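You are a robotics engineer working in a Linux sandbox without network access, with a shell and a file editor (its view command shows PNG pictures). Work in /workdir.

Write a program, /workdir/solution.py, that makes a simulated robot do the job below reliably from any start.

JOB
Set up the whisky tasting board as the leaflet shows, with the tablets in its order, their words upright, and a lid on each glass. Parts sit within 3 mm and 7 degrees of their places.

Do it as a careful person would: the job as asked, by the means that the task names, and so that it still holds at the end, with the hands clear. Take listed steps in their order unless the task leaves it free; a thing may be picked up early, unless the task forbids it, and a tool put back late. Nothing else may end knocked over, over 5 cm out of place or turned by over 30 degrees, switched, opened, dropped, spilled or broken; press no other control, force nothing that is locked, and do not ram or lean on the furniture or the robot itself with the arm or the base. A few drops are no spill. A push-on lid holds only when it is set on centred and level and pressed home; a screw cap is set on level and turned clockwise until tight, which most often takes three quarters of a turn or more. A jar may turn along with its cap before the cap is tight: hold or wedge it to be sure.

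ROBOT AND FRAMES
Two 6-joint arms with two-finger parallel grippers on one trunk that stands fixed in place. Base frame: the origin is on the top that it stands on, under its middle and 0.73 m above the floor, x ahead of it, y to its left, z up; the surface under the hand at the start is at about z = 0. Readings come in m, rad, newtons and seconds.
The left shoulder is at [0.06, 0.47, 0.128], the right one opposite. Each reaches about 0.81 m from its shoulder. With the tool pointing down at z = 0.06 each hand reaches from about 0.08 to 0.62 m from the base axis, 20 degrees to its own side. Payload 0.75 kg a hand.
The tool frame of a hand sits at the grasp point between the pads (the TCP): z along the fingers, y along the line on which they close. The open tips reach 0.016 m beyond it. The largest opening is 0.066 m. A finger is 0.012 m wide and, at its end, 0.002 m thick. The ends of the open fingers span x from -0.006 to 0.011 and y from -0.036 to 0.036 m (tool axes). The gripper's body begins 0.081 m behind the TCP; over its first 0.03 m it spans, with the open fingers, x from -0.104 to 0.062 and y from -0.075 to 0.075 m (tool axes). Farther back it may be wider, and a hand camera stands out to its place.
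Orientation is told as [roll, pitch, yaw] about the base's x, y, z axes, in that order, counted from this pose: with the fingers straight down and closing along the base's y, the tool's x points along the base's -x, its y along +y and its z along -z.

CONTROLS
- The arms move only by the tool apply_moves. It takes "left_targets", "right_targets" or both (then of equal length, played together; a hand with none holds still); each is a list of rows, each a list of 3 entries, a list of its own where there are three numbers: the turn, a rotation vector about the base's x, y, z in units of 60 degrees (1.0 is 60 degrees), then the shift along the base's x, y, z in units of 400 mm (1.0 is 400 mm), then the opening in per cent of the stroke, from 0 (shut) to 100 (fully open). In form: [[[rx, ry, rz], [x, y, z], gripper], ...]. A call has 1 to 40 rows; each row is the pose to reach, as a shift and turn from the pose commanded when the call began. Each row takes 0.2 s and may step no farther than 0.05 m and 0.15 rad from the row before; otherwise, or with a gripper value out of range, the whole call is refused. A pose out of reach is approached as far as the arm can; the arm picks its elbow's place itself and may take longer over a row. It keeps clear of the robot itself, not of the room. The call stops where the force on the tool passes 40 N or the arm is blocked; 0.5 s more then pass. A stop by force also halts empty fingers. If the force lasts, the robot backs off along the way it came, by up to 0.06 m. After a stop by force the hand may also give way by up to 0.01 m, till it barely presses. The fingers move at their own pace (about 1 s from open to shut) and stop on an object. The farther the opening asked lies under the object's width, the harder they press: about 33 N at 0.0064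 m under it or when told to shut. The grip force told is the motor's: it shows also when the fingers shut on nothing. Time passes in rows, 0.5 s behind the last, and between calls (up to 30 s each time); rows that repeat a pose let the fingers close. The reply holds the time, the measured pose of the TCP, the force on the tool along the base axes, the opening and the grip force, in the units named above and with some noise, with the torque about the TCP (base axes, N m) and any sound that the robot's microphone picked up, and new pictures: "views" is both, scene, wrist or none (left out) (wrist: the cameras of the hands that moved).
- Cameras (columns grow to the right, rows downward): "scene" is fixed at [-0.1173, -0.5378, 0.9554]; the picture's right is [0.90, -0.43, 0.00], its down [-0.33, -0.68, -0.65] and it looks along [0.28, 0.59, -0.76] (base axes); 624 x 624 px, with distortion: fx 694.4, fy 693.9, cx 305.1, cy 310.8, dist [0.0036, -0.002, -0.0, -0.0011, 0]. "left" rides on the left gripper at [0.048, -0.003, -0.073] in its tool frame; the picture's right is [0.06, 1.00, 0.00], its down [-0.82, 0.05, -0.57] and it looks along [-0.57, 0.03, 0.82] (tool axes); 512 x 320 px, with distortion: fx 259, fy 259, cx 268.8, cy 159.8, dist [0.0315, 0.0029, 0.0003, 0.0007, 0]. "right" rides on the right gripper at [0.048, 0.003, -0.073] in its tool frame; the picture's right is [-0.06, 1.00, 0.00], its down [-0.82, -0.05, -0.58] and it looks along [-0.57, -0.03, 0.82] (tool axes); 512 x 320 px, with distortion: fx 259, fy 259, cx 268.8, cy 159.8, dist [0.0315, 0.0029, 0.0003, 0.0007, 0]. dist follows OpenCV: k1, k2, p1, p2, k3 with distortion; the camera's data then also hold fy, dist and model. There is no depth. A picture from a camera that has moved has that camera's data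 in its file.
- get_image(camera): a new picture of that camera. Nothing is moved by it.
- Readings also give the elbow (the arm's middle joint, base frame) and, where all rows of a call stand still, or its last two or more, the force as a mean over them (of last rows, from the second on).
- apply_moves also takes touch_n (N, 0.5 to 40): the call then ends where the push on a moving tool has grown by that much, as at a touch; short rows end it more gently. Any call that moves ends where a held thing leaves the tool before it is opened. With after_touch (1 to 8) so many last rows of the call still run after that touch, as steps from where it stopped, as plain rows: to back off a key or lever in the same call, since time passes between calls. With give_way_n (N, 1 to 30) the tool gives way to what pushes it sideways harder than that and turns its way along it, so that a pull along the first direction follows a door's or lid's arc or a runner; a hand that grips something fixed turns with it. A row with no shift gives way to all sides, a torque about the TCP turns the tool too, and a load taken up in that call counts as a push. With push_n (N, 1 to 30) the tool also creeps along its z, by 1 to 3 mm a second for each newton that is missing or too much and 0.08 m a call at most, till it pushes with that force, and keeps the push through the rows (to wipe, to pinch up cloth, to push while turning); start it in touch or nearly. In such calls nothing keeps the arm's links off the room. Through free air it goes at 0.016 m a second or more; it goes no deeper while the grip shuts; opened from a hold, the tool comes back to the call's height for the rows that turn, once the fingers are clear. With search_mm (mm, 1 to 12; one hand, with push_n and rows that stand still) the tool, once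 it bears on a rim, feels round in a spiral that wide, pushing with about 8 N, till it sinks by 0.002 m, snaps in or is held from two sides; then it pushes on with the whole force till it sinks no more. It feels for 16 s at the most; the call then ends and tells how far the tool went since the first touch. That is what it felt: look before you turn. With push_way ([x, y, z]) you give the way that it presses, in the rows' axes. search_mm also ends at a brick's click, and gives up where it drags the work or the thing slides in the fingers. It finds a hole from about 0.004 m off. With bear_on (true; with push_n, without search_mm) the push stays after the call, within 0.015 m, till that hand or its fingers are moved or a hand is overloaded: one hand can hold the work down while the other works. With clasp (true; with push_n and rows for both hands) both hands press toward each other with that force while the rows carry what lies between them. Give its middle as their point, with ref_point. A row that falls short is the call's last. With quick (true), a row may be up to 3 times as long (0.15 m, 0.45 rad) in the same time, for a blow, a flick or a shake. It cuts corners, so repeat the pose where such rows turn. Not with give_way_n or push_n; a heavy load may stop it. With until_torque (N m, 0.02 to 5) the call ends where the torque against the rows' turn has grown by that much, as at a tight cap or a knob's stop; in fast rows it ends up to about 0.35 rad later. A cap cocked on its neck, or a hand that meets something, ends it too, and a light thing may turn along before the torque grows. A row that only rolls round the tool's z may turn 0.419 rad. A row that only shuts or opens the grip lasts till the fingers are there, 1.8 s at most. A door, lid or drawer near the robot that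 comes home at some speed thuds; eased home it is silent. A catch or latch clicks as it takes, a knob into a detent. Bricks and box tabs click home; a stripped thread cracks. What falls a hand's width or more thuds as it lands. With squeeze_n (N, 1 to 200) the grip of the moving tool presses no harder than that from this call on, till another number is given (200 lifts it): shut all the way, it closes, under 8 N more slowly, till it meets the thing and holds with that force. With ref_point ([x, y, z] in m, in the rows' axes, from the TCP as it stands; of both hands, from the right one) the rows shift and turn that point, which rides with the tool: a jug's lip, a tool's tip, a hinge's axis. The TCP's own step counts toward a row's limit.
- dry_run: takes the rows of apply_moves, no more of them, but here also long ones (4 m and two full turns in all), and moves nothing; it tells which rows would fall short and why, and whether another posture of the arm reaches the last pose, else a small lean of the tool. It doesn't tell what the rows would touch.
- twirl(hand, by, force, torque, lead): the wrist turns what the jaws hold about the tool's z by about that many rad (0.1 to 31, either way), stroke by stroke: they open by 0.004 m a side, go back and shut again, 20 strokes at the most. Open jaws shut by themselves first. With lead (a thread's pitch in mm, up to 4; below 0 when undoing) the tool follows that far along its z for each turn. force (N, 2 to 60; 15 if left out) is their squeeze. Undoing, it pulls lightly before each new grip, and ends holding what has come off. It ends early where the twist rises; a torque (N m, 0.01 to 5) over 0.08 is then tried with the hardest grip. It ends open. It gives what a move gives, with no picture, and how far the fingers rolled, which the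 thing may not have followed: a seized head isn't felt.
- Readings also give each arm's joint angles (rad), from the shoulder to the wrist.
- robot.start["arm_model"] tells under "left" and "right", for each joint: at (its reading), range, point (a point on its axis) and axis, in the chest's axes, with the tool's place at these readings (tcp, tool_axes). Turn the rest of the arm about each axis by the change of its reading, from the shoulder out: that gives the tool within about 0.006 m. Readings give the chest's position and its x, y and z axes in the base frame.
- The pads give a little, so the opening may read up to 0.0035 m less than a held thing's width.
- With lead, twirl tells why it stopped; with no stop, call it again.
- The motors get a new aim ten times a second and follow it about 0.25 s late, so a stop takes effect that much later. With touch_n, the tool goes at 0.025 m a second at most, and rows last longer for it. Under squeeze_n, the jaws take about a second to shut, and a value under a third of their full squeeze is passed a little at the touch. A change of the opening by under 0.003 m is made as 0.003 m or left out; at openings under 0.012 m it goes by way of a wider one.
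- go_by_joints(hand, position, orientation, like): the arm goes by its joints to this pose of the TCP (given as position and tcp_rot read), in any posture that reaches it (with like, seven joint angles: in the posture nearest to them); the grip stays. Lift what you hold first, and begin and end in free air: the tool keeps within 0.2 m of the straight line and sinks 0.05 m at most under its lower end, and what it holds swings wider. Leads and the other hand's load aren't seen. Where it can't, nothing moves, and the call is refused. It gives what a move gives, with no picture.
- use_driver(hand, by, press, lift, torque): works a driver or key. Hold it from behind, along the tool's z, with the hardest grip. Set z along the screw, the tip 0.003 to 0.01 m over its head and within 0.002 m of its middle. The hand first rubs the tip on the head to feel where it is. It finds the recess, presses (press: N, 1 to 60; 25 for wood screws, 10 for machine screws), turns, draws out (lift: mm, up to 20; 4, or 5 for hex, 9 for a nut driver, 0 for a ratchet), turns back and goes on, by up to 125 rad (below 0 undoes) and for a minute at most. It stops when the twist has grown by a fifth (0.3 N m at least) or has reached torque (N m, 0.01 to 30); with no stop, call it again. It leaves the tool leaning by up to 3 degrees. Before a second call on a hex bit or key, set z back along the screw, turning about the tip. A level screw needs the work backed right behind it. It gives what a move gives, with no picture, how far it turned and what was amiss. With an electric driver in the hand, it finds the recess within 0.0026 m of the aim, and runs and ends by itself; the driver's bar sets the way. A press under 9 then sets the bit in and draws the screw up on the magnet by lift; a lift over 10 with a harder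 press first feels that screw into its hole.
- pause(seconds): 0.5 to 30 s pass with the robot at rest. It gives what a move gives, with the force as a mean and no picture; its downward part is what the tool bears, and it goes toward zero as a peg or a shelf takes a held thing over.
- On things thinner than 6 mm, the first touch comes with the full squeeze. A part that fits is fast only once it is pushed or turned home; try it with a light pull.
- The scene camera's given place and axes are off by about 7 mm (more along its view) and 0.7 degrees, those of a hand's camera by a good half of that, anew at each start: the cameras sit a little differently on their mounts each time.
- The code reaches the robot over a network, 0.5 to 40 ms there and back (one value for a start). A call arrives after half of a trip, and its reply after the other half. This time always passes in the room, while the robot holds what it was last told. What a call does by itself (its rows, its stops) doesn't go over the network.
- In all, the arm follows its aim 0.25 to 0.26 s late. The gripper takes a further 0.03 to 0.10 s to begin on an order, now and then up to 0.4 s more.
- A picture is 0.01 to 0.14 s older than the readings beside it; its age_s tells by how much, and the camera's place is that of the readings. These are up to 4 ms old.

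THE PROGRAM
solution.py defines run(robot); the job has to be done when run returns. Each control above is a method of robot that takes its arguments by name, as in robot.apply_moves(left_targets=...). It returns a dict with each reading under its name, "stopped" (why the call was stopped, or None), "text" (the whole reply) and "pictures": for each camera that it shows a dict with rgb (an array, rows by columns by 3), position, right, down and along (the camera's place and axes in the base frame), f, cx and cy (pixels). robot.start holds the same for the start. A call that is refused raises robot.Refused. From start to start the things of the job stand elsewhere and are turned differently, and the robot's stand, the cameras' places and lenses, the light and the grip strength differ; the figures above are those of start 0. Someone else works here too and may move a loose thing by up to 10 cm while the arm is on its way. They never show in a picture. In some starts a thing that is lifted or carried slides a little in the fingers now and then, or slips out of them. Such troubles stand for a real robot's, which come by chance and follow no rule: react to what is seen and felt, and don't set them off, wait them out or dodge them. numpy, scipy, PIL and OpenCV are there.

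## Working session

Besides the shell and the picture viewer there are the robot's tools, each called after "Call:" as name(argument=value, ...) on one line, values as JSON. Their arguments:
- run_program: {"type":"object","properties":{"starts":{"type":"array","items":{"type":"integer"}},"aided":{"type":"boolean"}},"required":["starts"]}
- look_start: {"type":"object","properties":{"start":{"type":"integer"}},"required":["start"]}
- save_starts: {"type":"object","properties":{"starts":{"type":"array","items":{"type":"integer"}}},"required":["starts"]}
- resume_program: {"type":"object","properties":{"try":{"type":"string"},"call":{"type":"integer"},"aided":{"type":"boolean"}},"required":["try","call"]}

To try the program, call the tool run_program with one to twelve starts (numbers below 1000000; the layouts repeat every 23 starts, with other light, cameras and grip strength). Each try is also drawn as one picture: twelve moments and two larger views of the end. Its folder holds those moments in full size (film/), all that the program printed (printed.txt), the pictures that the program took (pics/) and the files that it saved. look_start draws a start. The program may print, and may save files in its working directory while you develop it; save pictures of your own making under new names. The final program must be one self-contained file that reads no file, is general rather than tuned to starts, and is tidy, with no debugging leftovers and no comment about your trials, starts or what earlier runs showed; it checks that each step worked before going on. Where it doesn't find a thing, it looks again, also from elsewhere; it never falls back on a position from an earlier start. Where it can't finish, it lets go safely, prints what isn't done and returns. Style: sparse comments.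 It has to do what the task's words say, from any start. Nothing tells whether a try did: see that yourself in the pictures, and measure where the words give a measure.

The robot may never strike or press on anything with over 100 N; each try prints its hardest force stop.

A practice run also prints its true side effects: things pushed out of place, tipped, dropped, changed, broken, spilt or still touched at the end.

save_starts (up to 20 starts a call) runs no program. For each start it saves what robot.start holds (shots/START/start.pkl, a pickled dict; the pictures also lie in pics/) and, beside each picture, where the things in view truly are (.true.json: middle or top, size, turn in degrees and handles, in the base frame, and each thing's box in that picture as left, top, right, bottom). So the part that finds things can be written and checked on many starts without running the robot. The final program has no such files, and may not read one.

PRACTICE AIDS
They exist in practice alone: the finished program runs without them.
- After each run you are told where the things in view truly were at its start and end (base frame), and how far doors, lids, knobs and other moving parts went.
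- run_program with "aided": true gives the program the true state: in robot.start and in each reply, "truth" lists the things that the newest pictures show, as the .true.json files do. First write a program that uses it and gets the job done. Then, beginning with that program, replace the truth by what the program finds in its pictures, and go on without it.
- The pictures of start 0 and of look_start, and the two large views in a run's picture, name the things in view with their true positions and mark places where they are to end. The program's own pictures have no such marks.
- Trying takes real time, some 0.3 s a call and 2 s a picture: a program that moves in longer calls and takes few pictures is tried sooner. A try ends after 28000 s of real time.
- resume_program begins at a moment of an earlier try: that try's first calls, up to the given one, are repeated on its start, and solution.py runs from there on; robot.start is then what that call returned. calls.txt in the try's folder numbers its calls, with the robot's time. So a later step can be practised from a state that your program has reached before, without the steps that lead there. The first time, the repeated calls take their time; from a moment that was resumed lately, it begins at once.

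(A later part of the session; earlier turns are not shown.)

```bash
cd /workdir && cat src/i_plan.py src/j_lookout.py src/k_handling.py src/l_job.py
```

```text
# ---------------------------------------------------------------- choosing grips

PAD = np.array([3.2, 0, 8]) * MM
PITCHES = np.array([0, 10, -10, 20, -20, 30, -30, 40, -40, 48, -48]) * DEG

Plan = namedtuple("Plan", "cost arm grip goal")


def backed(tools, distance):
    return tools @ shift([0, 0, -distance])


def raised(poses, height):
    return shift([0, 0, height]) @ poses


def load_of(kind, grip):
    return np.c_[carry(grip, kind.balls[:, :3]), kind.balls[:, 3]]


def turned_alike(kind, pose):
    """The poses in which a thing looks as it does in this one."""
    return pose @ np.array(headings(round(2 * np.pi / (kind.heading or 15 * DEG))))


def grips_of(kind, pose):
    """Poses of a thing in the tool's frame for each way to take it with the fingers closing level."""
    lines = (pose[:3, :3] @ turn(2, kind.closings))[..., 0]
    lines = lines[abs(lines[:, 2]) < 0.12]
    angles = grid(np.arctan2(lines[:, 1], lines[:, 0]) - np.pi / 2, PITCHES, [0])
    tools = tool_pose(np.c_[np.tile(carry(pose, Z[None] * kind.waist), (len(angles), 1)), angles]) @ shift(-PAD)
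    grips = inverse(tools) @ pose
    spare = ball_gaps(kind.solids, carry(inverse(grips), hand_balls(kind.opening)[:, :3]), hand_balls(kind.opening)[:, 3])
    return grips[spare > 0]


def stance_costs(space, kind, tools, easy_pitch=35 * DEG):
    """How awkward it is to work at these tool poses; infinite where there is no room."""
    costs = np.full(len(tools), np.inf)
    states = space.arm.state_of(tools)
    room = space.room(states)
    ok = np.flatnonzero((room > 1.5 * MM) & (abs(states[:, 4]) < 52 * DEG) & (abs(states[:, 5]) < 20 * DEG))
    if len(ok):
        around = np.stack([backed(tools[ok], kind.hover), backed(tools[ok], kind.hover / 2), raised(tools[ok], kind.depth + 25 * MM)])
        room = np.minimum(room[ok], space.room(space.arm.state_of(around)).min(0) - 2 * MM)
        joints = space.arm.joints_for(tools[ok])
        costs[ok] = np.where(room > 1.5 * MM, 14 * MM / np.clip(room, MM, 14 * MM) - 1, np.inf)
        costs[ok] += (states[ok, 4] / easy_pitch) ** 2 + 0.2 * (joints[:, 5] / (150 * DEG)) ** 2 + np.maximum(joints[:, 1] / (20 * DEG) - 1.5, 0) ** 2
        costs[ok] += np.maximum(3.5 - joints[:, 2] / (15 * DEG), 0) ** 2
    return costs


def plan_moves(spaces, kind, pose, goals, easy_pitch):
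    """The ways to bring a thing from its pose to one of the goals with one grip, the best first."""
    plans = []
    grips = grips_of(kind, pose)
    for space in spaces:
        takes = stance_costs(space, kind, pose @ inverse(grips))
        usable = np.flatnonzero(np.isfinite(takes))
        if len(usable):
            tools = goals[None] @ inverse(grips[usable])[:, None]
            _, first, index = np.unique(tools.round(3).reshape(-1, 16) + 0.0, return_index=True, return_inverse=True, axis=0)
            puts = stance_costs(space, kind, tools.reshape(-1, 4, 4)[first], easy_pitch)[index].reshape(tools.shape[:2])
            swing = space.arm.state_of(tools)[..., 3] - space.arm.state_of(pose @ inverse(grips[usable]))[:, None, 3]
            costs = takes[usable, None] + puts + 0.1 * abs(swing)
            plans += [Plan(costs[i, j], space.arm, grips[usable[i]], goals[j]) for i, j in enumerate(costs.argmin(1))]
    return sorted((plan for plan in plans if np.isfinite(plan.cost)), key=lambda plan: plan.cost)


# ---------------------------------------------------------------- keeping track

WANTED = {Glass: 3, Lid: 3, Jug: 1}


class Lookout(Hands):
    """Finds the things, and finds them again."""

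    def calibrate(self, views):
        """Finds the board and, from it, the errors of both arms. Adds the views that this takes."""
        guesses = guess_board(views)
        results = [sight_board(view, guesses, True) for view in views]
        flips = [flip for flip, _ in results]
        flip = int(flips.count(1) > flips.count(0))
        sightings = [seen for way, seen in results if way == flip]
        if len(sightings) < 2:
            raise Trouble("the board was not found")
        for arm in self.arms:
            more = self.look_at_board(arm, guesses[flip], 7)
            sightings += [sight_board(view, [guesses[flip]], True)[1] for view in more]
            views += more
        fingers = [sight_fingers([view for view in views if view.arm is arm]) for arm in self.arms]
        board, _ = calibrate(self.arms, guesses[flip], [s for s in sightings if s], fingers)
        for view in views:
            view.place()
        sightings = [sight_board(view, [board], False)[1] for view in views]
        self.scene.board, misfits = calibrate(self.arms, board, [s for s in sightings if s], fingers)
        note("misfits", len(misfits), np.percentile(misfits, [50, 90, 100]))
        for view in views:
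            view.place()

    def survey(self):
        scene, views = self.scene, self.look_round()
        self.calibrate(views)
        learn_table(views)
        table, counts = vote(views, 0.0, is_table)
        scene.back, scene.left = MAP_X[(table > 0.5).sum(1) > 10].max(), MAP_Y[(table > 0.5).sum(0) > 30].max()
        leaflets = find_leaflets(views, table)
        self.order = next(filter(None, (read_order(leaflet, views) for leaflet in leaflets)), None)
        if self.order is None:
            raise Trouble("the leaflet could not be read")
        scene.fixed = [solid.moved(leaflet) for leaflet in leaflets for solid in LEAFLET_SOLIDS]
        self.find_missing(views)
        before = (MAP_XY[..., 0] > 0.03) & (MAP_XY[..., 0] < min(leaflet[0, 3] for leaflet in leaflets))
        scene.fixed += find_obstacles(views, self.free(12 * MM) & (counts > 1) & (table < 0.3) & before)
        note("STATE", dump(self))

    def free(self, margin, without=()):
        return self.scene.free(margin, [solid for arm in self.arms for solid in arm.base], without)

    def lacking(self, kind):
        return WANTED[kind] - sum(thing.kind is kind for thing in self.scene.things)

    def complete(self):
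        return len(self.scene.things) == len(TINTS) + sum(WANTED.values())

    def find_missing(self, views):
        scene, counts = self.scene, vote(views, 0.0, is_table)[1]
        area = self.free(8 * MM) & (counts > 1)
        for tint in set(TINTS) - {thing.tint for thing in scene.things}:
            for pose in find_racked(tint, views, counts > 1):
                scene.things.append(Thing(Tablet, pose, tint))
                scene.fixed.append(Solid(pose, -RACK_FLOOR, 0.01, 0, (0.036, 0.016)))
        for kind in WANTED:
            if self.lacking(kind):
                scene.things += [Thing(kind, pose) for pose in find_upright(kind, views, area, self.lacking(kind))]
        if self.lacking(Glass):
            scene.things += [Thing(Glass, pose) for pose in find_lying(Glass, views, self.free(15 * MM) & (counts > 3), self.lacking(Glass))]

    def refit(self, thing, views, play=(0.3, 0.3, 3, 3, 3, 1)):
        """Corrects the pose of a resting thing; tells how well it shows there."""
        fits = [fit(thing.outline, thing.pose, views, play, shift(thing.middle), spreads, thing.tint) for spreads in (FINE, COARSE)]
        found = fits[int(fits[1].support > fits[0].support + 0.05)]
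        note("refit", thing.name, [round(float(f.support), 2) for f in fits], found.count, delta(thing.pose, found.pose), mark(views[0], thing.outline, found.pose))
        if found.support > 0.45:
            thing.pose = found.pose
        return found.support

    def look_again(self, spot):
        """Checks what is where, first round a spot, then everywhere till nothing is missing."""
        for attempt in range(3):
            if attempt == 0:
                arm = min(self.arms, key=lambda arm: norm(arm.shoulder[:2] - spot[:2]))
                views = self.look_over(arm, spot * [1, 1, 0] + grid(*[np.arange(-0.12, 0.13, 0.03)] * 2, [0, 0.125]), 7)
            else:
                views = self.look_round()
            for thing in list(self.scene.things):
                near = steep_views(views, thing.middle)
                if len(near) > 1 and not thing.place and self.refit(thing, near) < 0.45:
                    self.scene.things.remove(thing)
            self.find_missing(views)
            note("STATE", dump(self))
            if self.complete():
                return


# ---------------------------------------------------------------- taking and putting

HELD_PLAY = (1.5, 3, 2, 3, 1, 3)
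SLIDE_STEPS = grid([0], np.arange(-30, 31, 2), [0], np.arange(-9, 10), [0], np.arange(-8, 16))
SLIDES = shift(PAD) @ twist(SLIDE_STEPS * np.repeat([DEG, MM], 3)) @ shift(-PAD)

Hold = namedtuple("Hold", "arm thing origin")


def fit_held(outline, pose, view, tint=None):
    """Fits a thing between the fingers, where it was or where it may have slid to."""
    view = copy.copy(view)
    view.place(20 * MM if tint else 3 * MM)
    pivot, moves = view.tool @ shift(PAD), view.tool @ SLIDES @ inverse(view.tool)
    best = fit(outline, pose, [view], HELD_PLAY, pivot, FINE, tint)
    if best.support < 0.93:
        scores, slid = match(outline, pose, moves, [view], 1, tint=tint)[0], []
        for _ in range(5):
            pick = scores.argmax()
            scores[norm((SLIDE_STEPS - SLIDE_STEPS[pick]) * [0, 0.4, 0, 1, 0, 1], axis=1) < 3] = 0
            slid.append(fit(outline, moves[pick] @ pose, [view], HELD_PLAY, pivot, (4, *FINE), tint))
        other = max(slid, key=lambda found: found.support * min(found.count / max(best.count, 1), 1))
        note("  slid?", best.support, best.count, other.support, other.count, delta(best.pose, other.pose))
        if other.support > best.support + 0.07:
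            best = other
    return best


def foot_bias(pose, view):
    """The bowl bends the view of a held glass. Tells how to tip its fit so that the foot lies on its faint outline."""
    eye = (inverse(pose) @ view.pose)[:3, 3]
    arc = circle(26.3, 2, 150) * MM
    clear = norm(np.cross(unit(arc - eye), Z * Glass.waist - eye), axis=1) > 30.5 * MM
    arc = arc[clear & view.shows(view.project(carry(pose, arc)))]
    if len(arc) < 45:
        return np.eye(4)
    offsets = grid(*[np.arange(-15, 16) * 0.2 * MM] * 2, [0])
    light = np.log(view.image.mean(-1) + 15)
    inner, on, outer = (sample(light, view.project(carry(pose, arc * size + offsets[:, None]))) for size in (0.965, 1, 1.035))
    scores = np.sqrt(np.minimum(abs(inner + outer - 2 * on), 0.1)).mean(1)
    offset = offsets[scores.argmax()]
    note("foot", len(arc), offset / MM, scores.max() / np.median(scores))
    if scores.max() < 1.4 * np.median(scores) or norm(offset) > 2.7 * MM:
        return np.eye(4)
    top = shift(Z * Glass.height)
    return top @ twist(np.r_[np.cross(offset, Z) / Glass.height, 0, 0, 0]) @ inverse(top)


def advance(arm, held, goal, way, short, step=3 * MM, mouth=-np.inf):
    """Brings a frame that rides with the tool along the line through a goal, till it is so far short of it or meets something.

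    It enters the mouth of a hole only when in line, and within it keeps to the line that it is on. Returns how far it
    still is from the goal, and by how much it pushes on.
    """
    pushed, waits, target = 0.0, 0, goal[:3, 3]
    for _ in range(40):
        now = arm.pose @ held
        error = target - now[:3, 3]
        left = error @ way
        aside = error - way * left
        if left < mouth - 2.5 * MM:
            target, aside, mouth = target - aside, 0 * aside, -np.inf
        in_line, there = norm(aside) < (0.6 + 0.06 * waits) * MM or waits > 5, left < short + 1 * MM
        resisted = pushed > 3 * MM and -arm.force @ way > 5.5
        if (there and in_line) or resisted or pushed > (1.5 if left < 1.2 * MM else 9) * MM:
            break
        waiting = there or (0 < left - mouth < 4 * MM and not in_line)
        ahead, waits = 0.0 if waiting else min(left - short, step), waits + waiting
        spin = Rotation.from_matrix(goal[:3, :3] @ now[:3, :3].T).as_rotvec()[2]
        loose = pushed < 1 * MM or -arm.force @ way < 5
        aside *= 0.7 * loose * (abs(aside) > 0.25 * MM)
        if arm.steer(now[:3, 3], way, ahead, aside, 0.6 * spin * (abs(spin) > 0.4 * DEG) * loose):
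            raise Trouble("the %s hand was stopped" % arm.name)
        progress = (arm.pose @ held - now)[:3, 3] @ way
        pushed = max(pushed + ahead - progress, 0) if progress < max(0.45 * ahead, 0.5 * MM) else 0.0
        note("  step", round(ahead / MM, 1), delta(goal, arm.pose @ held), arm.force, round(pushed / MM, 1))
    return (target - (arm.pose @ held)[:3, 3]) @ way, pushed


class Handler(Lookout):
    """Takes and puts things by sight."""

    def sight(self, arm, thing):
        view = arm.look()
        if self.refit(thing, [view]) < 0.45:
            self.scene.things.remove(thing)
            raise Trouble("the %s is not where it was" % thing.name)
        return view

    def feel_hold(self, arm, thing):
        if abs(arm.width - thing.kind.width) > 6 * MM:
            raise Trouble("the %s is not in the fingers" % thing.name)
        thing.pose = arm.pose @ thing.grip

    def check_hold(self, arm, thing):
        """Looks how the thing sits in the fingers now."""
        view = arm.look()
        self.feel_hold(arm, thing)
        found = fit_held(thing.kind.in_hand, thing.pose @ inverse(thing.bias), view, thing.tint)
        note("in hand", thing.name, found.support, found.count, delta(thing.pose, found.pose @ thing.bias), arm.width / MM, mark(view, thing.kind.in_hand, found.pose))
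        thing.pose = found.pose @ thing.bias
        thing.grip = inverse(view.tool) @ thing.pose
        return view

    def check_board(self, view, near):
        """The board's pose as a view shows it, which holds best near a given spot."""
        self.scene.mask(view)
        fits = [fit(BOARD_OUTLINE, self.scene.board, [view], (0.1, 0.1, 0.3 * play, play, play, 0.5), shift(near[:3, 3]), spreads)
                for play, spreads in ((0.7, (2, 1.5, 1, 1)), (4, (8, 6, 4, 3, 2, 1.5, 1)))]
        moved = fits[1].count > 25 and fits[1].support > fits[0].support + 0.12
        found = fits[int(moved)]
        note("board", [round(float(f.support), 2) for f in fits], found.count, delta(near, found.pose @ inverse(self.scene.board) @ near), mark(view, BOARD_OUTLINE, found.pose))
        if found.count > 25 and found.support < 0.5:
            raise Trouble("the board is not where it was")
        if moved or (found.count > 80 and gap(near, found.pose @ inverse(self.scene.board) @ near) > 1 * MM):
            self.scene.move_board(found.pose)
        return found.pose

    def take(self, arm, thing, grip):
        kind = thing.kind
        arm.opening = kind.opening
        self.go(arm, arm.state_of(backed(thing.pose @ inverse(grip), kind.hover)))
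        self.sight(arm, thing)
        tool = thing.pose @ inverse(grip)
        arm.slide(backed(tool, 15 * MM))
        if advance(arm, np.eye(4), tool, tool[:3, 2], 0.5 * MM, 4 * MM)[0] > 3.5 * MM:
            raise Trouble("the fingers don't get round the %s" % thing.name)
        self.sight(arm, thing)
        note("in tool", delta(grip, inverse(arm.pose) @ thing.pose))
        arm.grip(0, squeeze_n=kind.squeeze)
        note("gripped", arm.width / MM, arm.reply[arm.name + "_grip_force"], delta(tool, arm.pose))
        self.held = Hold(arm, thing, thing.pose)
        thing.grip, thing.place, thing.bias = inverse(arm.pose) @ thing.pose, None, np.eye(4)
        self.feel_hold(arm, thing)
        if arm.slide(raised(arm.pose, kind.depth + 22 * MM)):
            raise Trouble("lifting the %s was stopped" % thing.name)
        view = self.check_hold(arm, thing)
        if kind is Glass:
            thing.bias = foot_bias(thing.pose, view)
            thing.grip = thing.grip @ thing.bias

    def locate(self, view, place, goal):
        """Where a view puts a goal on the board. A lid goes by the rim of its glass."""
        scene, local = self.scene, inverse(self.scene.board) @ goal
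        glass = place.under and scene.holder(place.under)
        scene.mask(view, [glass])
        bare = view.free.copy()
        board = self.check_board(view, goal)
        if not glass:
            return board @ local
        view.free, pose = bare, board @ place.under.local
        found = fit(Glass.outline, glass.pose, [view], (0.05, 0.05, 0.05, 1, 1, 0.3), spreads=FINE)
        note("rim", found.support, found.count, delta(pose, found.pose), mark(view, Glass.outline, found.pose))
        if found.count > 15 and found.support > 0.7:
            glass.pose = shift((found.pose - glass.pose)[:3, 3] * [1, 1, 0]) @ glass.pose
        return shift((glass.pose - pose)[:3, 3] * [0.7, 0.7, 0]) @ board @ local

    def put(self, arm, thing, goal, depth, place=None):
        """Lowers the held thing to a goal that lies so deep in a hole, and lets it go once it bears there."""
        kind, local = thing.kind, inverse(self.scene.board) @ goal

        def aim():
            view = self.check_hold(arm, thing)
            return self.locate(view, place, self.scene.board @ local) if place else goal

        self.go(arm, arm.state_of(raised(goal, depth + 28 * MM) @ inverse(thing.grip)), load_of(kind, thing.grip), [thing])
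        nudge = np.zeros(3)
        for attempt in range(6):
            spot = aim()
            arm.slide(raised(spot, depth + 16 * MM) @ inverse(thing.grip), 4 * MM)
            advance(arm, thing.grip, spot, -Z, depth + 7 * MM)
            spot, grip = shift(nudge) @ aim(), thing.grip
            left, pushed = advance(arm, thing.grip, spot, -Z, -6 * MM, 2 * MM, depth or -np.inf)
            arm.steer(thing.pose[:3, 3], -Z, -pushed, np.zeros(3))
            (self.feel_hold if kind is Tablet else self.check_hold)(arm, thing)
            height = max(left, (thing.pose - spot)[2, 3] - 1.5 * MM)
            note("DOWN", left / MM, pushed / MM, delta(spot, thing.pose), arm.force)
            if pushed > 0 and height < (0.45 * depth or 8 * MM) and gap(spot, thing.pose) < 5 * MM and tilt_of(thing.pose) < 6 * DEG:
                return self.release(arm, thing)
            # A thing that bears on one side of a rim swings toward that side.
            swing = (thing.pose - arm.pose @ grip)[:3, 3] * [1, 1, 0]
            nudge = 1.1 * MM * (-unit(swing) if norm(swing) > 1 * MM else turn(2, 2.4 * attempt) @ X * (attempt > 0))
            arm.slide(raised(arm.pose, depth + 25 * MM - left))
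        raise Trouble("the %s does not go home" % thing.name)

    def release(self, arm, thing):
        arm.grip(thing.kind.opening)
        note("released", delta(thing.pose, arm.pose @ thing.grip))
        self.held = None
        arm.slide(backed(arm.pose, thing.kind.hover))

    def let_go(self):
        """After a trouble, sets a thing that is still held back where it was, and takes both hands up."""
        if self.held:
            arm, thing, origin = self.held
            try:
                self.feel_hold(arm, thing)
                self.put(arm, thing, origin, 10 * MM * (thing.kind is Tablet))
            except Trouble as trouble:
                note("let go", trouble)
                if abs(arm.width - thing.kind.width) < 6 * MM:
                    arm.slide(raised(arm.pose, -arm.pose[2, 3]), touch_n=8)
                self.focus, self.held = arm.pose[:3, 3], None
                self.scene.things.remove(thing)
                arm.grip(FULL_OPENING)
        for arm in self.arms:
            if arm.state[2] < CRUISE - 0.02:
                arm.slide(backed(arm.pose, 0.05))


# ---------------------------------------------------------------- the job

LID_SEAT = 118.5 * MM
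RELAY_COST = 1.5

Place = namedtuple("Place", "name kind tint local under")


def board_places(order, far_first):
    """The places on the board, in the leaflet's order of steps."""
    def local(kind, x, y):
        return upright(x * MM, y * MM, BOARD_TOP * MM - kind.depth)

    stations = STATIONS[::-1] if far_first else STATIONS
    tablets = [Place(tint + " tablet", Tablet, tint, local(Tablet, x, SLOT_ROW), None) for x, tint in zip(STATIONS, order)]
    glasses = [Place("glass %d" % (STATIONS.index(x) + 1), Glass, None, local(Glass, x, GLASS_ROW), None) for x in stations]
    lids = [Place("lid on " + glass.name, Lid, None, raised(glass.local, LID_SEAT), glass) for glass in glasses]
    return tablets + glasses + lids + [Place("jug", Jug, None, local(Jug, JUG_SPOT, 0), None)]


class Job(Handler):
    def plans(self, thing, pose, goal, exact, without=()):
        spaces = [self.space(arm, thing.kind.opening, without=[thing, *without]) for arm in self.arms]
        return plan_moves(spaces, thing.kind, pose, turned_alike(thing.kind, goal), (20 if exact else 45) * DEG)

    def relay(self, thing, goal, clear_of=None):
        """The best plan to set a thing down on the table so that it can go on to its goal from there."""
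        area = self.free(45 * MM, [thing]) & (MAP_XY[..., 0] > 0.06) & (MAP_XY[..., 0] < 0.5) & (MAP_XY[..., 1] > -0.2)
        if clear_of is not None:
            area &= norm(MAP_XY - clear_of[:2], axis=-1) > 0.15
        options = []
        for cell in peaks(self.rng.random(area.shape) * area, 0.03, 40):
            spot = upright(*MAP_XY[cell], 0, self.rng.uniform(-np.pi, np.pi))
            for first in self.plans(thing, thing.pose, spot, False)[:int(area[cell])]:
                for second in self.plans(thing, spot, goal, True)[:1]:
                    options.append(first._replace(cost=first.cost + second.cost + RELAY_COST + 2 * gap(spot, thing.pose)))
        return min(options, key=lambda plan: plan.cost, default=None)

    def goal_of(self, place):
        return self.scene.board @ place.local

    def move(self, thing, plan, place):
        note("MOVE", thing.name, plan.arm.name, plan.cost, "pitch", plan.arm.state_of(thing.pose @ inverse(plan.grip))[4] / DEG, plan.arm.state_of(plan.goal @ inverse(plan.grip))[4] / DEG, "from", thing.pose[:3, 3] / MM, "to", plan.goal[:3, 3] / MM, bool(place))
        self.focus = thing.middle
        self.take(plan.arm, thing, plan.grip)
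        self.put(plan.arm, thing, plan.goal, thing.kind.depth if place else 0, place)
        self.focus = thing.middle
        view = self.sight(plan.arm, thing)
        if place:
            self.check_board(view, plan.goal)
            self.settle(thing, place)

    def settle(self, thing, place):
        """Counts a thing as placed if it shows in the place; the hole then fixes it better than sight does."""
        goal = self.goal_of(place)
        goal = min(turned_alike(thing.kind, goal), key=lambda T: abs(wrap(yaw_of(T) - yaw_of(thing.pose))))
        error = abs(untwist(inverse(goal) @ thing.pose))
        note("PLACED", thing.name, delta(goal, thing.pose))
        if norm(error[3:5]) < 6 * MM and error[5] < 6 * MM and norm(error[:3 if thing.kind.heading else 2]) < 5 * DEG:
            thing.pose, thing.place = goal, place

    def fill(self, place):
        """Makes the next move toward filling a place."""
        goal = self.goal_of(place)
        loose = [thing for thing in self.scene.things if not thing.place]
        fitting = [thing for thing in loose if (thing.kind, thing.tint) == (place.kind, place.tint)]
        if not fitting:
            raise Trouble("nothing was found for the %s" % place.name)
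        balls = load_of(place.kind, goal)
        squatters = [thing for thing in loose if ball_gaps(thing.solids(), balls[None, :, :3], balls[:, 3])[0] < 0]
        fitting = [thing for thing in fitting if not set(squatters) - {thing}]
        options = [(plan, thing, place) for thing in fitting for plan in self.plans(thing, thing.pose, goal, True)[:1]]
        if place.kind is not Tablet and all(plan.cost > 3.5 for plan, _, _ in options):
            options += [(plan, thing, None) for thing in fitting for plan in [self.relay(thing, goal)] if plan]
        if not options:
            blockers = [(other, thing.middle) for thing in fitting for other in loose
                        if other is not thing and self.plans(thing, thing.pose, goal, True, [other])]
            for other, spot in blockers + [(other, goal[:3, 3]) for other in squatters]:
                if other.kind is not Tablet:
                    own = next(p for p in self.places if p.kind is other.kind and not self.scene.holder(p))
                    options += [(plan, other, None) for plan in [self.relay(other, self.goal_of(own), spot)] if plan]
        if not options:
            raise Trouble("no way to bring the %s" % place.name)
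        plan, thing, place = min(options, key=lambda option: option[0].cost)
        self.move(thing, plan, place)

    def work(self):
        self.held, self.focus = None, None
        self.survey()
        self.places = board_places(self.order, self.scene.board[1, 0] < 0)
        troubles = 0
        for _ in range(30):
            place = next((place for place in self.places if not self.scene.holder(place)), None)
            if place is None or troubles > 1:
                break
            try:
                self.fill(place)
            except Trouble as trouble:
                note("TROUBLE", trouble)
                troubles += 1
                self.let_go()
                self.look_again(self.focus)
        for arm in self.arms:
            self.park(arm)


def run(robot):
    Job(robot).work()
```

```bash
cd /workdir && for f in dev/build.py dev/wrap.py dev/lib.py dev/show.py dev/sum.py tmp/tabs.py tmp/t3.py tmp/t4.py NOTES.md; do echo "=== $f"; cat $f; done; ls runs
```

```text
=== dev/build.py
"""build.py [final] | build.py exp FILE : writes solution.py"""
import sys,glob,re,json
src=sorted(glob.glob('/workdir/src/*.py'))
s=''.join(open(f).read() for f in src)
if sys.argv[1:2]==['final']:
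    s=re.sub(r'(?m)^ *note\(.*\n','',s)
else:
    if sys.argv[1:2]==['exp']:
        T={}
        for k in range(23):
            d={}
            for c in('scene','left','right'):
                for t in json.load(open(f'/workdir/shots/{k}/pics/000_{c}.true.json'))['things']: d[t['name'],tuple(t['centre'])]={a:t[a] for a in('name','centre','size','yaw','tilt','foot_top_z')}
            T[k]=list(d.values())
        s+='\nTRUTH=%r\n'%T+''.join(open(f).read() for f in sys.argv[2:])
    s+=open('/workdir/dev/wrap.py').read()
compile(s,'solution.py','exec')
open('/workdir/solution.py','w').write(s);print(len(s.splitlines()),'lines')
=== dev/wrap.py


# ---- development wrapper
import pickle as _pickle, traceback as _tb
_notes=[]
class _Rec:
    def __init__(s,r): s._r=r; s.start=r.start; s.Refused=r.Refused; s.log=[('start',{},dict(r.start))]
    def __getattr__(s,n):
        f=getattr(s._r,n)
        def g(**k):
            try: o=f(**k)
            except s.Refused as e:
                s.log.append((n,k,{'refused':str(e)})); raise
            s.log.append((n,k,dict(o)))
            if 'truth' in o: s.truth=o['truth']
            return o
        return g
_rec=None
def note(*a):
    with np.printoptions(precision=2,suppress=True,linewidth=200):
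        _notes.append('%d '%(len(_rec.log)-1 if _rec else 0)+' '.join('%.2f'%x if isinstance(x,float) else str(x) for x in a))
_marks=[];_states=[]
def delta(A,B):
    """world-axis rotation (deg) and shift (mm) from A to B"""
    return np.r_[Rotation.from_matrix(B[:3,:3]@A[:3,:3].T).as_rotvec()/DEG,(B-A)[:3,3]/MM].round(1)
def mark(view,outline,pose):
    T=inverse(view.pose)@pose;uv=view.pixels(carry(T,outline.seen_from(inverse(T)[:3,3])[0]))
    _marks.append((len(_rec.log)-1 if _rec else 0,view.arm.name,uv[view.shows(uv)].astype(np.float32),pose));return ''
def dump(w):
    _states.append(({a.name:(a.offsets,a.mount,a.seat) for a in w.arms},w.scene.board));return ' '.join('%s%s'%(t.name,(t.pose[:3,3]/MM).round().astype(int)) for t in w.scene.things)
_run=run
def run(robot):
    global _rec
    _rec=_Rec(robot)
    try: _run(_rec)
    except Exception:
        _notes.append(_tb.format_exc()); raise
    finally:
        open('notes.txt','w').write('\n'.join(_notes)+'\n')
        for n,k,o in _rec.log:
            o.pop('text',None)
            if 'pictures' in o: o['pictures']={c:{a:(cv2.imencode('.png',b)[1] if a=='rgb' else b) for a,b in p.items()} for c,p in o['pictures'].items()}
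        _pickle.dump(_rec.log,open('log.pkl','wb'));_pickle.dump((_marks,_states),open('marks.pkl','wb'))
=== dev/lib.py
import glob,pickle,sys,os,json,time
sys.path.insert(0,'/workdir/tmp')
from mo import montage
def note(*a):
    with np.printoptions(precision=2,suppress=True,linewidth=200): print(*['%.2f'%x if isinstance(x,float) else x for x in a])
for _f in sorted(glob.glob('/workdir/src/*.py')): exec(compile(open(_f).read(),_f,'exec'))
np.set_printoptions(precision=2,suppress=True,linewidth=200)
class Still:
    def __init__(s,start): s.start=start
def load(run):
    L=pickle.load(open(glob.glob(f'/workdir/runs/{run}*/log.pkl')[0] if not os.path.exists(f'/workdir/runs/{run}/log.pkl') else f'/workdir/runs/{run}/log.pkl','rb'))
    for n,k,o in L:
        for p in o.get('pictures',{}).values():
            if p['rgb'].ndim<3: p['rgb']=cv2.imdecode(p['rgb'],1)
    return L
def shot(s): return pickle.load(open(f'/workdir/shots/{s}/start.pkl','rb'))
def truth(s):
    T={}
    for c in('scene','left','right'):
        for t in json.load(open(f'/workdir/shots/{s%23}/pics/000_{c}.true.json'))['things']: T[t['name'],tuple(t['centre'])]=t
    return list(T.values())
def views_of(L):
    R=Still(L[0][2]);A={h:Arm(R,h) for h in('left','right')};V=[]
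    for i,(n,k,o) in enumerate(L):
        if n=='apply_moves':
            for h,p in o.get('pictures',{}).items():
                if h in A: A[h].read(o);v=View(A[h],p);v.i=i;v.o=o;V.append(v)
    return A,V
def bgr(v,gain=1): return np.clip(v.image[...,::-1]*gain,0,255).astype(np.uint8).copy()
def draw(im,v,outline,pose,k=1,col=(255,0,255),camera=None,off=(0,0)):
    T=inverse(v.pose if camera is None else camera)@pose;P,M,K=outline.seen_from(inverse(T)[:3,3]);uv=v.pixels(carry(T,P));ok=v.shows(uv)
    for u in uv[ok]: cv2.circle(im,tuple((((u-off+.5)*k-.5)*16).astype(int)),12,col,-1,cv2.LINE_AA,4)
    return im
def crop(v,outline,pose,size=400,gain=1.3,camera=None,both=False):
    T=inverse(v.pose if camera is None else camera)@pose;uv=v.pixels(carry(T,outline.seen_from(inverse(T)[:3,3])[0]));uv=np.clip(uv,0,v.size);c=(uv.min(0)+uv.max(0))/2;R=np.ptp(uv,axis=0).max()*.6+4;k=size/2/R;off=c-R
    im=cv2.warpAffine(bgr(v,gain),np.array([[k,0,k*(.5-off[0])-.5],[0,k,k*(.5-off[1])-.5]]),(size,size),flags=cv2.INTER_CUBIC);raw=im.copy()
    draw(im,v,outline,pose,k,camera=camera,off=off);cv2.putText(im,str(getattr(v,'i','')),(3,14),0,.5,(0,255,255));return np.hstack([raw,im]) if both else im
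def survey(k):
    A,V=views_of(load(f'010_start{k}'));B,c=pickle.load(open('/workdir/tmp/cal.pkl','rb'))[k]
    for h,a in A.items(): a.offsets,a.mount,a.seat=c[h]
    for v in V: v.place()
    return A,V,B
SURVEYS=(25,26,28,31,32,36,37,38,40,44)
def calibrated(run,k,upto=10**9):
    A,V=views_of(load(run));arms=list(A.values());b=[t for t in truth(k) if t['name']=='tasting board'][0];TB=upright(*b['centre'][:2],0,b['yaw']*DEG)
    W=[v for v in V if v.width>.06 and v.i<upto];S=[s for s in[sight_board(v,[TB],True)[1] for v in W] if s]
    F=[sight_fingers([v for v in W if v.arm is a]) for a in arms];B,m=calibrate(arms,TB,S,F)
    for v in V: v.place();v.maps={}
    return A,V,B
def plane(views,T,us,vs,med=True):
    P=carry(T,grid(vs,us,[0])[:,[1,0,2]]).reshape(len(vs),len(us),3);C=[]
    for v in views:
        c,ok=colours_at(v,P,-1);C.append(np.where(ok[...,None],c,np.nan))
    return np.nan_to_num(np.nanmedian(C,0))[...,::-1].astype(np.uint8).copy()
import warnings;warnings.simplefilter('ignore')
def restored(run,state=-1):
    """arms (calibrated as in the run), views by call number, board, marks by call number"""
    A,V=views_of(load(run));M,S=pickle.load(open(f'/workdir/runs/{run}/marks.pkl','rb'));c,B=S[state][:2]
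    for h,a in A.items(): a.offsets,a.mount,a.seat=c[h]
    for v in V: v.place()
    K={}
    for m in M: K.setdefault(m[0],[]).append(m[3])
    return A,{v.i:v for v in V},B,K
=== dev/show.py
"""show.py RUN [-s scale] [-c cols] [-z x0,y0,x1,y1] [-r] calls... : pictures with the fitted outlines"""
import sys,pickle,cv2,numpy as np,argparse
sys.path.insert(0,'/workdir/tmp');from mo import montage
p=argparse.ArgumentParser();p.add_argument('run');p.add_argument('calls',type=int,nargs='+');p.add_argument('-s',type=float,default=1.2);p.add_argument('-c',type=int,default=3);p.add_argument('-z');p.add_argument('-r',action='store_true');p.add_argument('-g',type=float,default=1.25)
a=p.parse_args();L=pickle.load(open(f'/workdir/runs/{a.run}/log.pkl','rb'));M=pickle.load(open(f'/workdir/runs/{a.run}/marks.pkl','rb'))[0];ims=[]
z=list(map(int,a.z.split(','))) if a.z else [0,0,512,320]
for c in a.calls:
    for h,pic in L[c][2].get('pictures',{}).items():
        im=np.clip(cv2.imdecode(pic['rgb'],1)[...,::-1]*a.g,0,255).astype(np.uint8)[z[1]:z[3],z[0]:z[2]];im=cv2.resize(im,None,fx=a.s,fy=a.s,interpolation=cv2.INTER_CUBIC)
        for k,(i,n,uv,_) in enumerate([m for m in M if m[0]==c and m[1]==h and not a.r]):
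            for u in uv: cv2.circle(im,tuple((((u-z[:2]+.5)*a.s-.5)*16).astype(int)),16,[(255,0,255),(255,255,0),(0,255,0),(0,0,255)][k%4],-1,cv2.LINE_AA,4)
        cv2.putText(im,str(c),(3,14),0,.5,(0,255,255));ims.append(im)
montage(ims,'/workdir/tmp/a.png',a.c)
=== dev/sum.py
"""sum.py RUNPREFIX : one line per event"""
import sys,glob,re
for d in sorted(glob.glob(f'/workdir/runs/{sys.argv[1]}*')):
    out=[]
    try: N=open(d+'/notes.txt').read().splitlines()
    except Exception: print(d,'no notes');continue
    for l in N:
        w=l.split()
        if len(w)<2: continue
        if w[1]=='MOVE': out.append('%s:%s%s%s'%(w[0],w[2][:3],'' if w[-1]=='True' else '~','R' if ' right ' in l else ''))
        elif w[1]=='DOWN': out.append('v%.0f'%float(w[2]))
        elif w[1] in('TROUBLE','STOPPED','let'): out.append('\n   ['+l[:150]+']')
        elif w[1]=='in' and w[2]=='hand':
            v=list(map(float,re.search(r'\[(.*?)\]',l).group(1).split()));r=sum(x*x for x in v[:3])**.5;t=sum(x*x for x in v[3:])**.5
            if r>4 or t>3.5: out.append('<%s slid %.0fdeg %.0fmm s%s>'%(w[0],r,t,l.split('[')[0].split()[-2]))
        elif w[1]=='refit':
            v=list(map(float,re.findall(r'\[(.*?)\]',l)[1].split()));t=sum(x*x for x in v[3:5])**.5;s=max(eval('['+re.findall(r'\[(.*?)\]',l)[0]+']'))
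            if t>5 or s<.6: out.append('<%s refit %.0fmm s%.2f>'%(w[0],t,s))
        elif 'Error' in l or 'Traceback' in l or 'Trouble:' in l: out.append('\n   !!'+l)
    print(d.split('/')[-1],' '.join(out))
=== tmp/tabs.py
exec(open('dev/lib.py').read())
note=lambda*a:0
def delta(A,B): return np.r_[Rotation.from_matrix(B[:3,:3]@A[:3,:3].T).as_rotvec()/DEG,(B-A)[:3,3]/MM].round(1)
D=[]
for run in sorted(glob.glob('runs/01[34]_*')):
    run=run[5:];A,V,B,K=restored(run);N=open(f'runs/{run}/notes.txt').read().splitlines()
    for l in N:
        w=l.split()
        if ' tablet' in l and w[1] in('in','refit') and int(w[0]) in V and int(w[0]) in K:
            v=V[int(w[0])];v.o=None;D.append((run,int(w[0]),w[1],w[w.index('tablet')-1],v,K[int(w[0])][0]))
=== tmp/t3.py
exec(open('tmp/tabs.py').read())
rng=np.random.default_rng(0);E=[];S=[];DD=[]
for run,i,what,t,v,pose in D:
    if what=='in':
        f=fit_held(Tablet.in_hand,pose,v,t);G1=inverse(v.tool)@f.pose;errs=[]
        for _ in range(3):
            s=rng.choice([.2,.5,1]);d=np.array([0,rng.uniform(-15,15)*DEG,0,rng.uniform(-4,4)*MM,0,rng.uniform(-8,3)*MM])*s
            g=fit_held(Tablet.in_hand,v.tool@shift(PAD)@twist(d)@shift(-PAD)@G1,v,t);errs.append(norm((g.pose-f.pose)[:2,3])/MM)
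        E+=errs;S.append(f.support);dd=delta(pose,f.pose);DD.append(dd)
        if max(errs)>.7 or f.support<.75 or norm(dd[3:5])>.8: print(run,i,t,'%.2f'%f.support,f.count,dd,np.array(errs))
print(len(S),np.percentile(S,[0,10,50]),np.percentile(E,[50,90,99,100]),np.mean(DD,0),np.std(DD,0))
=== tmp/t4.py
exec(open('tmp/tabs.py').read())
ims=[]
W=eval(sys.argv[1])
for run,i,what,t,v,pose in D:
    if (run[9:],i) in W and what=='in':
        f=fit_held(Tablet.in_hand,pose,v,t);v=copy.copy(v);v.place(.02);z=np.s_[40:220,160:380];k=1.7;off=np.array([160,40])
        a=cv2.resize(bgr(v,1.2)[z],None,fx=k,fy=k,interpolation=cv2.INTER_CUBIC);b=cv2.resize(v.layer(t)[z].astype(np.uint8),None,fx=k,fy=k)
        draw(a,v,Tablet.in_hand,pose,k,(0,255,0),off=off);draw(a,v,Tablet.in_hand,f.pose,k,off=off);draw(b,v,Tablet.in_hand,f.pose,k,off=off);cv2.putText(a,run[9:]+' %d'%i,(3,14),0,.5,(0,255,255))
        ims.append(np.hstack([a,b]))
montage(ims,'tmp/a.png',2)
=== NOTES.md
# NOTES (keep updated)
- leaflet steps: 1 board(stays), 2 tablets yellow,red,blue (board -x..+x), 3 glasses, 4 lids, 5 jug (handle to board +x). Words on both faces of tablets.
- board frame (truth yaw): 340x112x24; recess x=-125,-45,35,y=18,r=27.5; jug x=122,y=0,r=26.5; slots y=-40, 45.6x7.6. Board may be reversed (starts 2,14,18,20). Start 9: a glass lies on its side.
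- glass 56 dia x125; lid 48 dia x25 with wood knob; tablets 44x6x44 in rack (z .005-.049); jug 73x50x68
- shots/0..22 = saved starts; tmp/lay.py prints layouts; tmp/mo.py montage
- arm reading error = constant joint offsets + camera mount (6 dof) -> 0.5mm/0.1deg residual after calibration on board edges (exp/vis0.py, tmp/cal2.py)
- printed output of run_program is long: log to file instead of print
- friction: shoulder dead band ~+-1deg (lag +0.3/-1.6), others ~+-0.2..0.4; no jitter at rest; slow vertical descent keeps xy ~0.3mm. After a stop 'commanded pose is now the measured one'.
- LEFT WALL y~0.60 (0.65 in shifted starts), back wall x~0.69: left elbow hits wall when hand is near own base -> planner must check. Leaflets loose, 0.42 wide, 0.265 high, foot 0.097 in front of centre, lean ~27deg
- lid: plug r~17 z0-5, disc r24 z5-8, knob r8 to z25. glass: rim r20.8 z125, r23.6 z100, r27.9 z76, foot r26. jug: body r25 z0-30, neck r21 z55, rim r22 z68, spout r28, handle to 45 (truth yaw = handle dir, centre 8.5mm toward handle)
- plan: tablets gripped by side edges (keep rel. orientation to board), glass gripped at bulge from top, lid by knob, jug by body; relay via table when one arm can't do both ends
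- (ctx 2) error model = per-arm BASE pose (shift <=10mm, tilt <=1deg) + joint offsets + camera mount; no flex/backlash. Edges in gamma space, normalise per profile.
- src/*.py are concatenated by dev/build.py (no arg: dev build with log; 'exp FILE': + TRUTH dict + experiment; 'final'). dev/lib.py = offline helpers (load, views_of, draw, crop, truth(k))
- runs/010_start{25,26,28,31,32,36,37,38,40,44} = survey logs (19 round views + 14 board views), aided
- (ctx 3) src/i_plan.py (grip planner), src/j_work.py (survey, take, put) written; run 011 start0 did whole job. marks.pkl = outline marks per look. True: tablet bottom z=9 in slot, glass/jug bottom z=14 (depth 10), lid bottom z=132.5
003_start0
004_start0
004_start1
004_start2
004_start4
005_start0
005_start1
006_start0
007_start0
008_start1
009_start0
009_start11
009_start18
010_start25
010_start26
010_start28
010_start31
010_start32
010_start36
010_start37
010_start38
010_start40
010_start44
011_start0
011_start3
012_start18
012_start3
012_start47
012_start9
013_start18
013_start3
013_start9
014_start48
014_start50
014_start51
014_start52
014_start53
014_start54
```

View /workdir/start0/pics/000_scene.png

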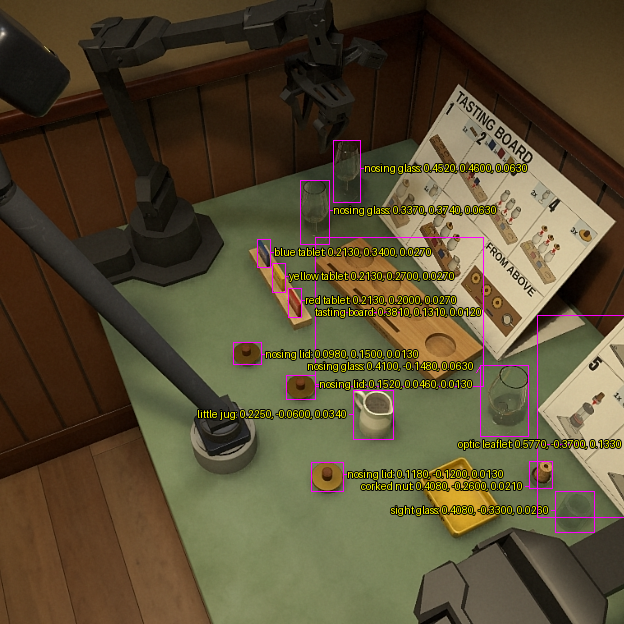

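```bash
cd /workdir && grep -n "tint" solution.py | head -50; cat runs/014_start48/notes.txt | grep -v step | head -70 | cut -c1-190
```

```text
1000:def has_tint(colours, tint):
1002:    return (cast @ unit(np.array(TINTS[tint])) > np.maximum(0.22, 0.92 * norm(cast, axis=-1))) & (colours.max(-1) > 45)
1069:def find_racked(tint, views, area):
1070:    """The pose of the tablet of this tint, found by its top edge."""
1071:    shares, counts = vote(views, RACK_FLOOR + Tablet.height, lambda view, colours: has_tint(colours, tint))
1076:        note("tablet?", tint, MAP_XY[cell] / MM, scores[cell], found.support)
1097:    """The tints of the tablets in the leaflet's picture of the finished board, or None."""
1103:    agreement = {order: min(unit(cast) @ unit(np.array(TINTS[tint])) * min(norm(cast) / 0.25, 1) for cast, tint in zip(casts, order))
1136:    def __init__(self, kind, pose, tint=None):
1137:        self.kind, self.pose, self.tint = kind, pose, tint
1138:        self.name = "%s %s" % (tint, kind.name) if tint else kind.name
1425:        for tint in set(TINTS) - {thing.tint for thing in scene.things}:
1426:            for pose in find_racked(tint, views, counts > 1):
1427:                scene.things.append(Thing(Tablet, pose, tint))
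1652:Place = namedtuple("Place", "name kind tint local under")
1661:    tablets = [Place(tint + " tablet", Tablet, tint, local(Tablet, x, SLOT_ROW), None) for x, tint in zip(STATIONS, order)]
1712:        fitting = [thing for thing in loose if (thing.kind, thing.tint) == (place.kind, place.tint)]
39 board guess 0.74120194 [0.39 0.16] 1.40
68 fingers left 1.00 96
68 fingers right 1.00 99
68 misfits 25 [1.58 2.51 2.85]
68 order ('yellow', 'red', 'blue') 0.88 [ 0.28 -0.57  0.71 -0.09  0.09  0.3 ]
68 tablet? red [264. 199.] 0.7365466 0.98
68 tablet? yellow [267. 271.] 0.5094911 0.77
68 tablet? blue [264. 337.] 0.6392839 0.96
68 found? glass [453. 460.] 0.58 0.81
68 found? glass [ 354. -116.] 0.57 0.74
68 found? glass [342. 487.] 0.56 0.69
68 found? lid [147. -77.] 0.59 0.80
68 found? lid [183. 208.] 0.56 0.77
68 found? lid [258. 496.] 0.56 0.90
68 found? jug [231.  70.] 0.50 0.84
68 obstacle [ 172.8 -377.6] [34.88 67.08] 0.04
68 obstacle [ 166.5 -396.5] [33. 15.] 0.07
68 obstacle [ 166.5 -396.5] [33. 15.] 0.11
68 obstacle [ 330.  -243.5] [111.  84.] 0.04
68 obstacle [ 325.5 -233. ] [69. 90.] 0.07
68 obstacle [ 328.5 -230. ] [72. 39.] 0.11
68 obstacle [ 316.06 -492.97] [50.29 27.87] 0.04
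68 obstacle [ 349.5 -377. ] [102.  93.] 0.04
68 obstacle [ 343.5 -366.5] [75. 63.] 0.07
68 obstacle [ 340.5 -354.5] [51. 39.] 0.11
68 obstacle [ 462.  -270.5] [21. 18.] 0.04
68 obstacle [ 459.  -264.5] [ 9. 12.] 0.07
68 STATE red tablet[264 199   6] yellow tablet[265 269  -3] blue tablet[264 339   6] glass[455 460   0] glass[ 352 -115    0] glass[341 485   0] lid[148 -78   1] lid[184 208   1] lid[260 496
68 MOVE yellow tablet left 3.39 pitch -10.00 -9.92 from [264.71 268.52  -3.36] to [413.52  24.44   9.  ] True
71 refit yellow tablet [0.92, 0.9] 48 [ 0.   0.  -0.6 -0.   0.7  0.4] 
82 refit yellow tablet [0.82, 0.94] 48 [ 0.   0.1 -0.1 -0.1  0.1  4.8] 
82 bias [0. 0. 0. 0. 0. 0.] in tool [-0.5  0.5  0.5 -1.2 -0.1 -4.8]
83 gripped 43.20 17.60 [-0.8 -0.8 -0.1  0.5  1.   0.3]
85 in hand yellow tablet 1.00 46 [-0.5 -6.5  0.3  2.9  0.7  2.3] 43.20 
87 in hand yellow tablet 0.97 47 [-0.3  1.5 -0.4 -0.7  0.1 -1.8] 43.20 
87 board [1.0, 1.0] 90 [ 0.  -0.   0.1  0.4  0.3  0.4] 
91 in hand yellow tablet 1.00 47 [ 0.5  0.1  0.3  0.2  0.1 -0.3] 43.20 
91 board [1.0, 0.99] 83 [ 0.  -0.   0.1  0.1  0.1  0.3] 
111 DOWN -2.15 1.90 [ 0.3 -1.   0.3  1.   0.2 -1.4] [-3.7  5.5 -0.8]
112 released [-0.   0.1  0.1 -0.3 -0.3 -0.1]
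114 refit yellow tablet [1.0, 1.0] 48 [-0.1  0.   0.5 -0.6  0.1  0.9] 
114 board [0.99, 0.99] 76 [ 0.  -0.  -0.  -0.2  0.3  0.3] 
114 PLACED yellow tablet [ 0.3 -1.   0.8  0.5  0.5 -0.2]
114 MOVE red tablet left 0.98 pitch 0.00 0.01 from [263.74 199.08   6.14] to [426.47 103.39   9.  ] True
116 refit red tablet [0.98, 0.98] 48 [-0.  -0.  -0.9  0.9 -0.2 -1.3] 
122 refit red tablet [0.97, 0.97] 38 [-0.   0.   0.2  0.2  0.9  0.5] 
122 bias [0. 0. 0. 0. 0. 0.] in tool [-0.3  0.7  0.1  0.5  1.5 -0.6]
123 gripped 43.20 17.80 [-0.2 -0.8  0.2  0.1 -0.5 -0.7]
125 in hand red tablet 1.00 48 [-0.2  0.1 -0.2 -0.2 -1.2  0.2] 43.20 
127 in hand red tablet 1.00 48 [ 0.1  0.1  0.1  0.1 -0.  -0.2] 43.20 
127 board [1.0, 1.0] 111 [ 0.  -0.  -0.1 -0.1  0.1  0.4] 
131 in hand red tablet 1.00 50 [ 0.4  0.5  0.2  0.  -0.  -0.6] 43.20 
131 board [0.99, 0.99] 87 [ 0.  -0.   0.  -0.   0.1  0.3] 
145 DOWN -1.33 1.80 [ 0.3  0.1  0.1  0.5 -0.8 -1.4] [ 3.1 -0.8  6.3]
146 released [-0.1  0.  -0.  -0.6 -0.8  0.2]
148 refit red tablet [1.0, 1.0] 48 [-0.   0.  -0.3 -0.2  0.1  0.1] 
148 board [1.0, 1.0] 87 [-0.  -0.  -0.   0.   0.2  0.3] 
148 PLACED red tablet [ 0.3  0.1 -0.2  0.2 -0.5 -1. ]
148 MOVE blue tablet left 0.80 pitch -0.00 -0.01 from [264.47 339.36   5.88] to [439.41 182.33   9.  ] True
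150 refit blue tablet [1.0, 1.0] 48 [ 0.   0.  -0.1  0.5 -0.2 -0.8] 
157 refit blue tablet [1.0, 1.0] 42 [-0.1  0.   0.1  0.1 -0.   0.8] 
157 bias [0. 0. 0. 0. 0. 0.] in tool [-0.3  0.7  0.1  0.3  0.1 -1.1]
158 gripped 43.20 18.10 [-0.3 -0.7  0.2  0.1  0.4 -1.1]
160   slid? 0.74 52 1.00 52 [-0.4 -2.6 -0.2  0.8 -0.1 -1.8]
160 in hand blue tablet 1.00 52 [-0.1  0.6  0.2  0.2  0.4 -5.9] 43.20 
162 in hand blue tablet 0.98 52 [-0.   0.  -0.  -0.2  0.   0.4] 43.20 
162 board [1.0, 1.0] 85 [ 0.  -0.  -0.   0.1  0.3  0.4] 
167 in hand blue tablet 1.00 52 [-0.   0.1 -0.  -0.1 -0.  -0.2] 43.20 
167 board [1.0, 1.0] 62 [ 0.  -0.   0.   0.   0.3  0.2] 
181 DOWN -0.01 1.60 [-0.1 -0.4  0.2  0.3  0.4 -0. ] [-2.1  1.  -0.2]
```

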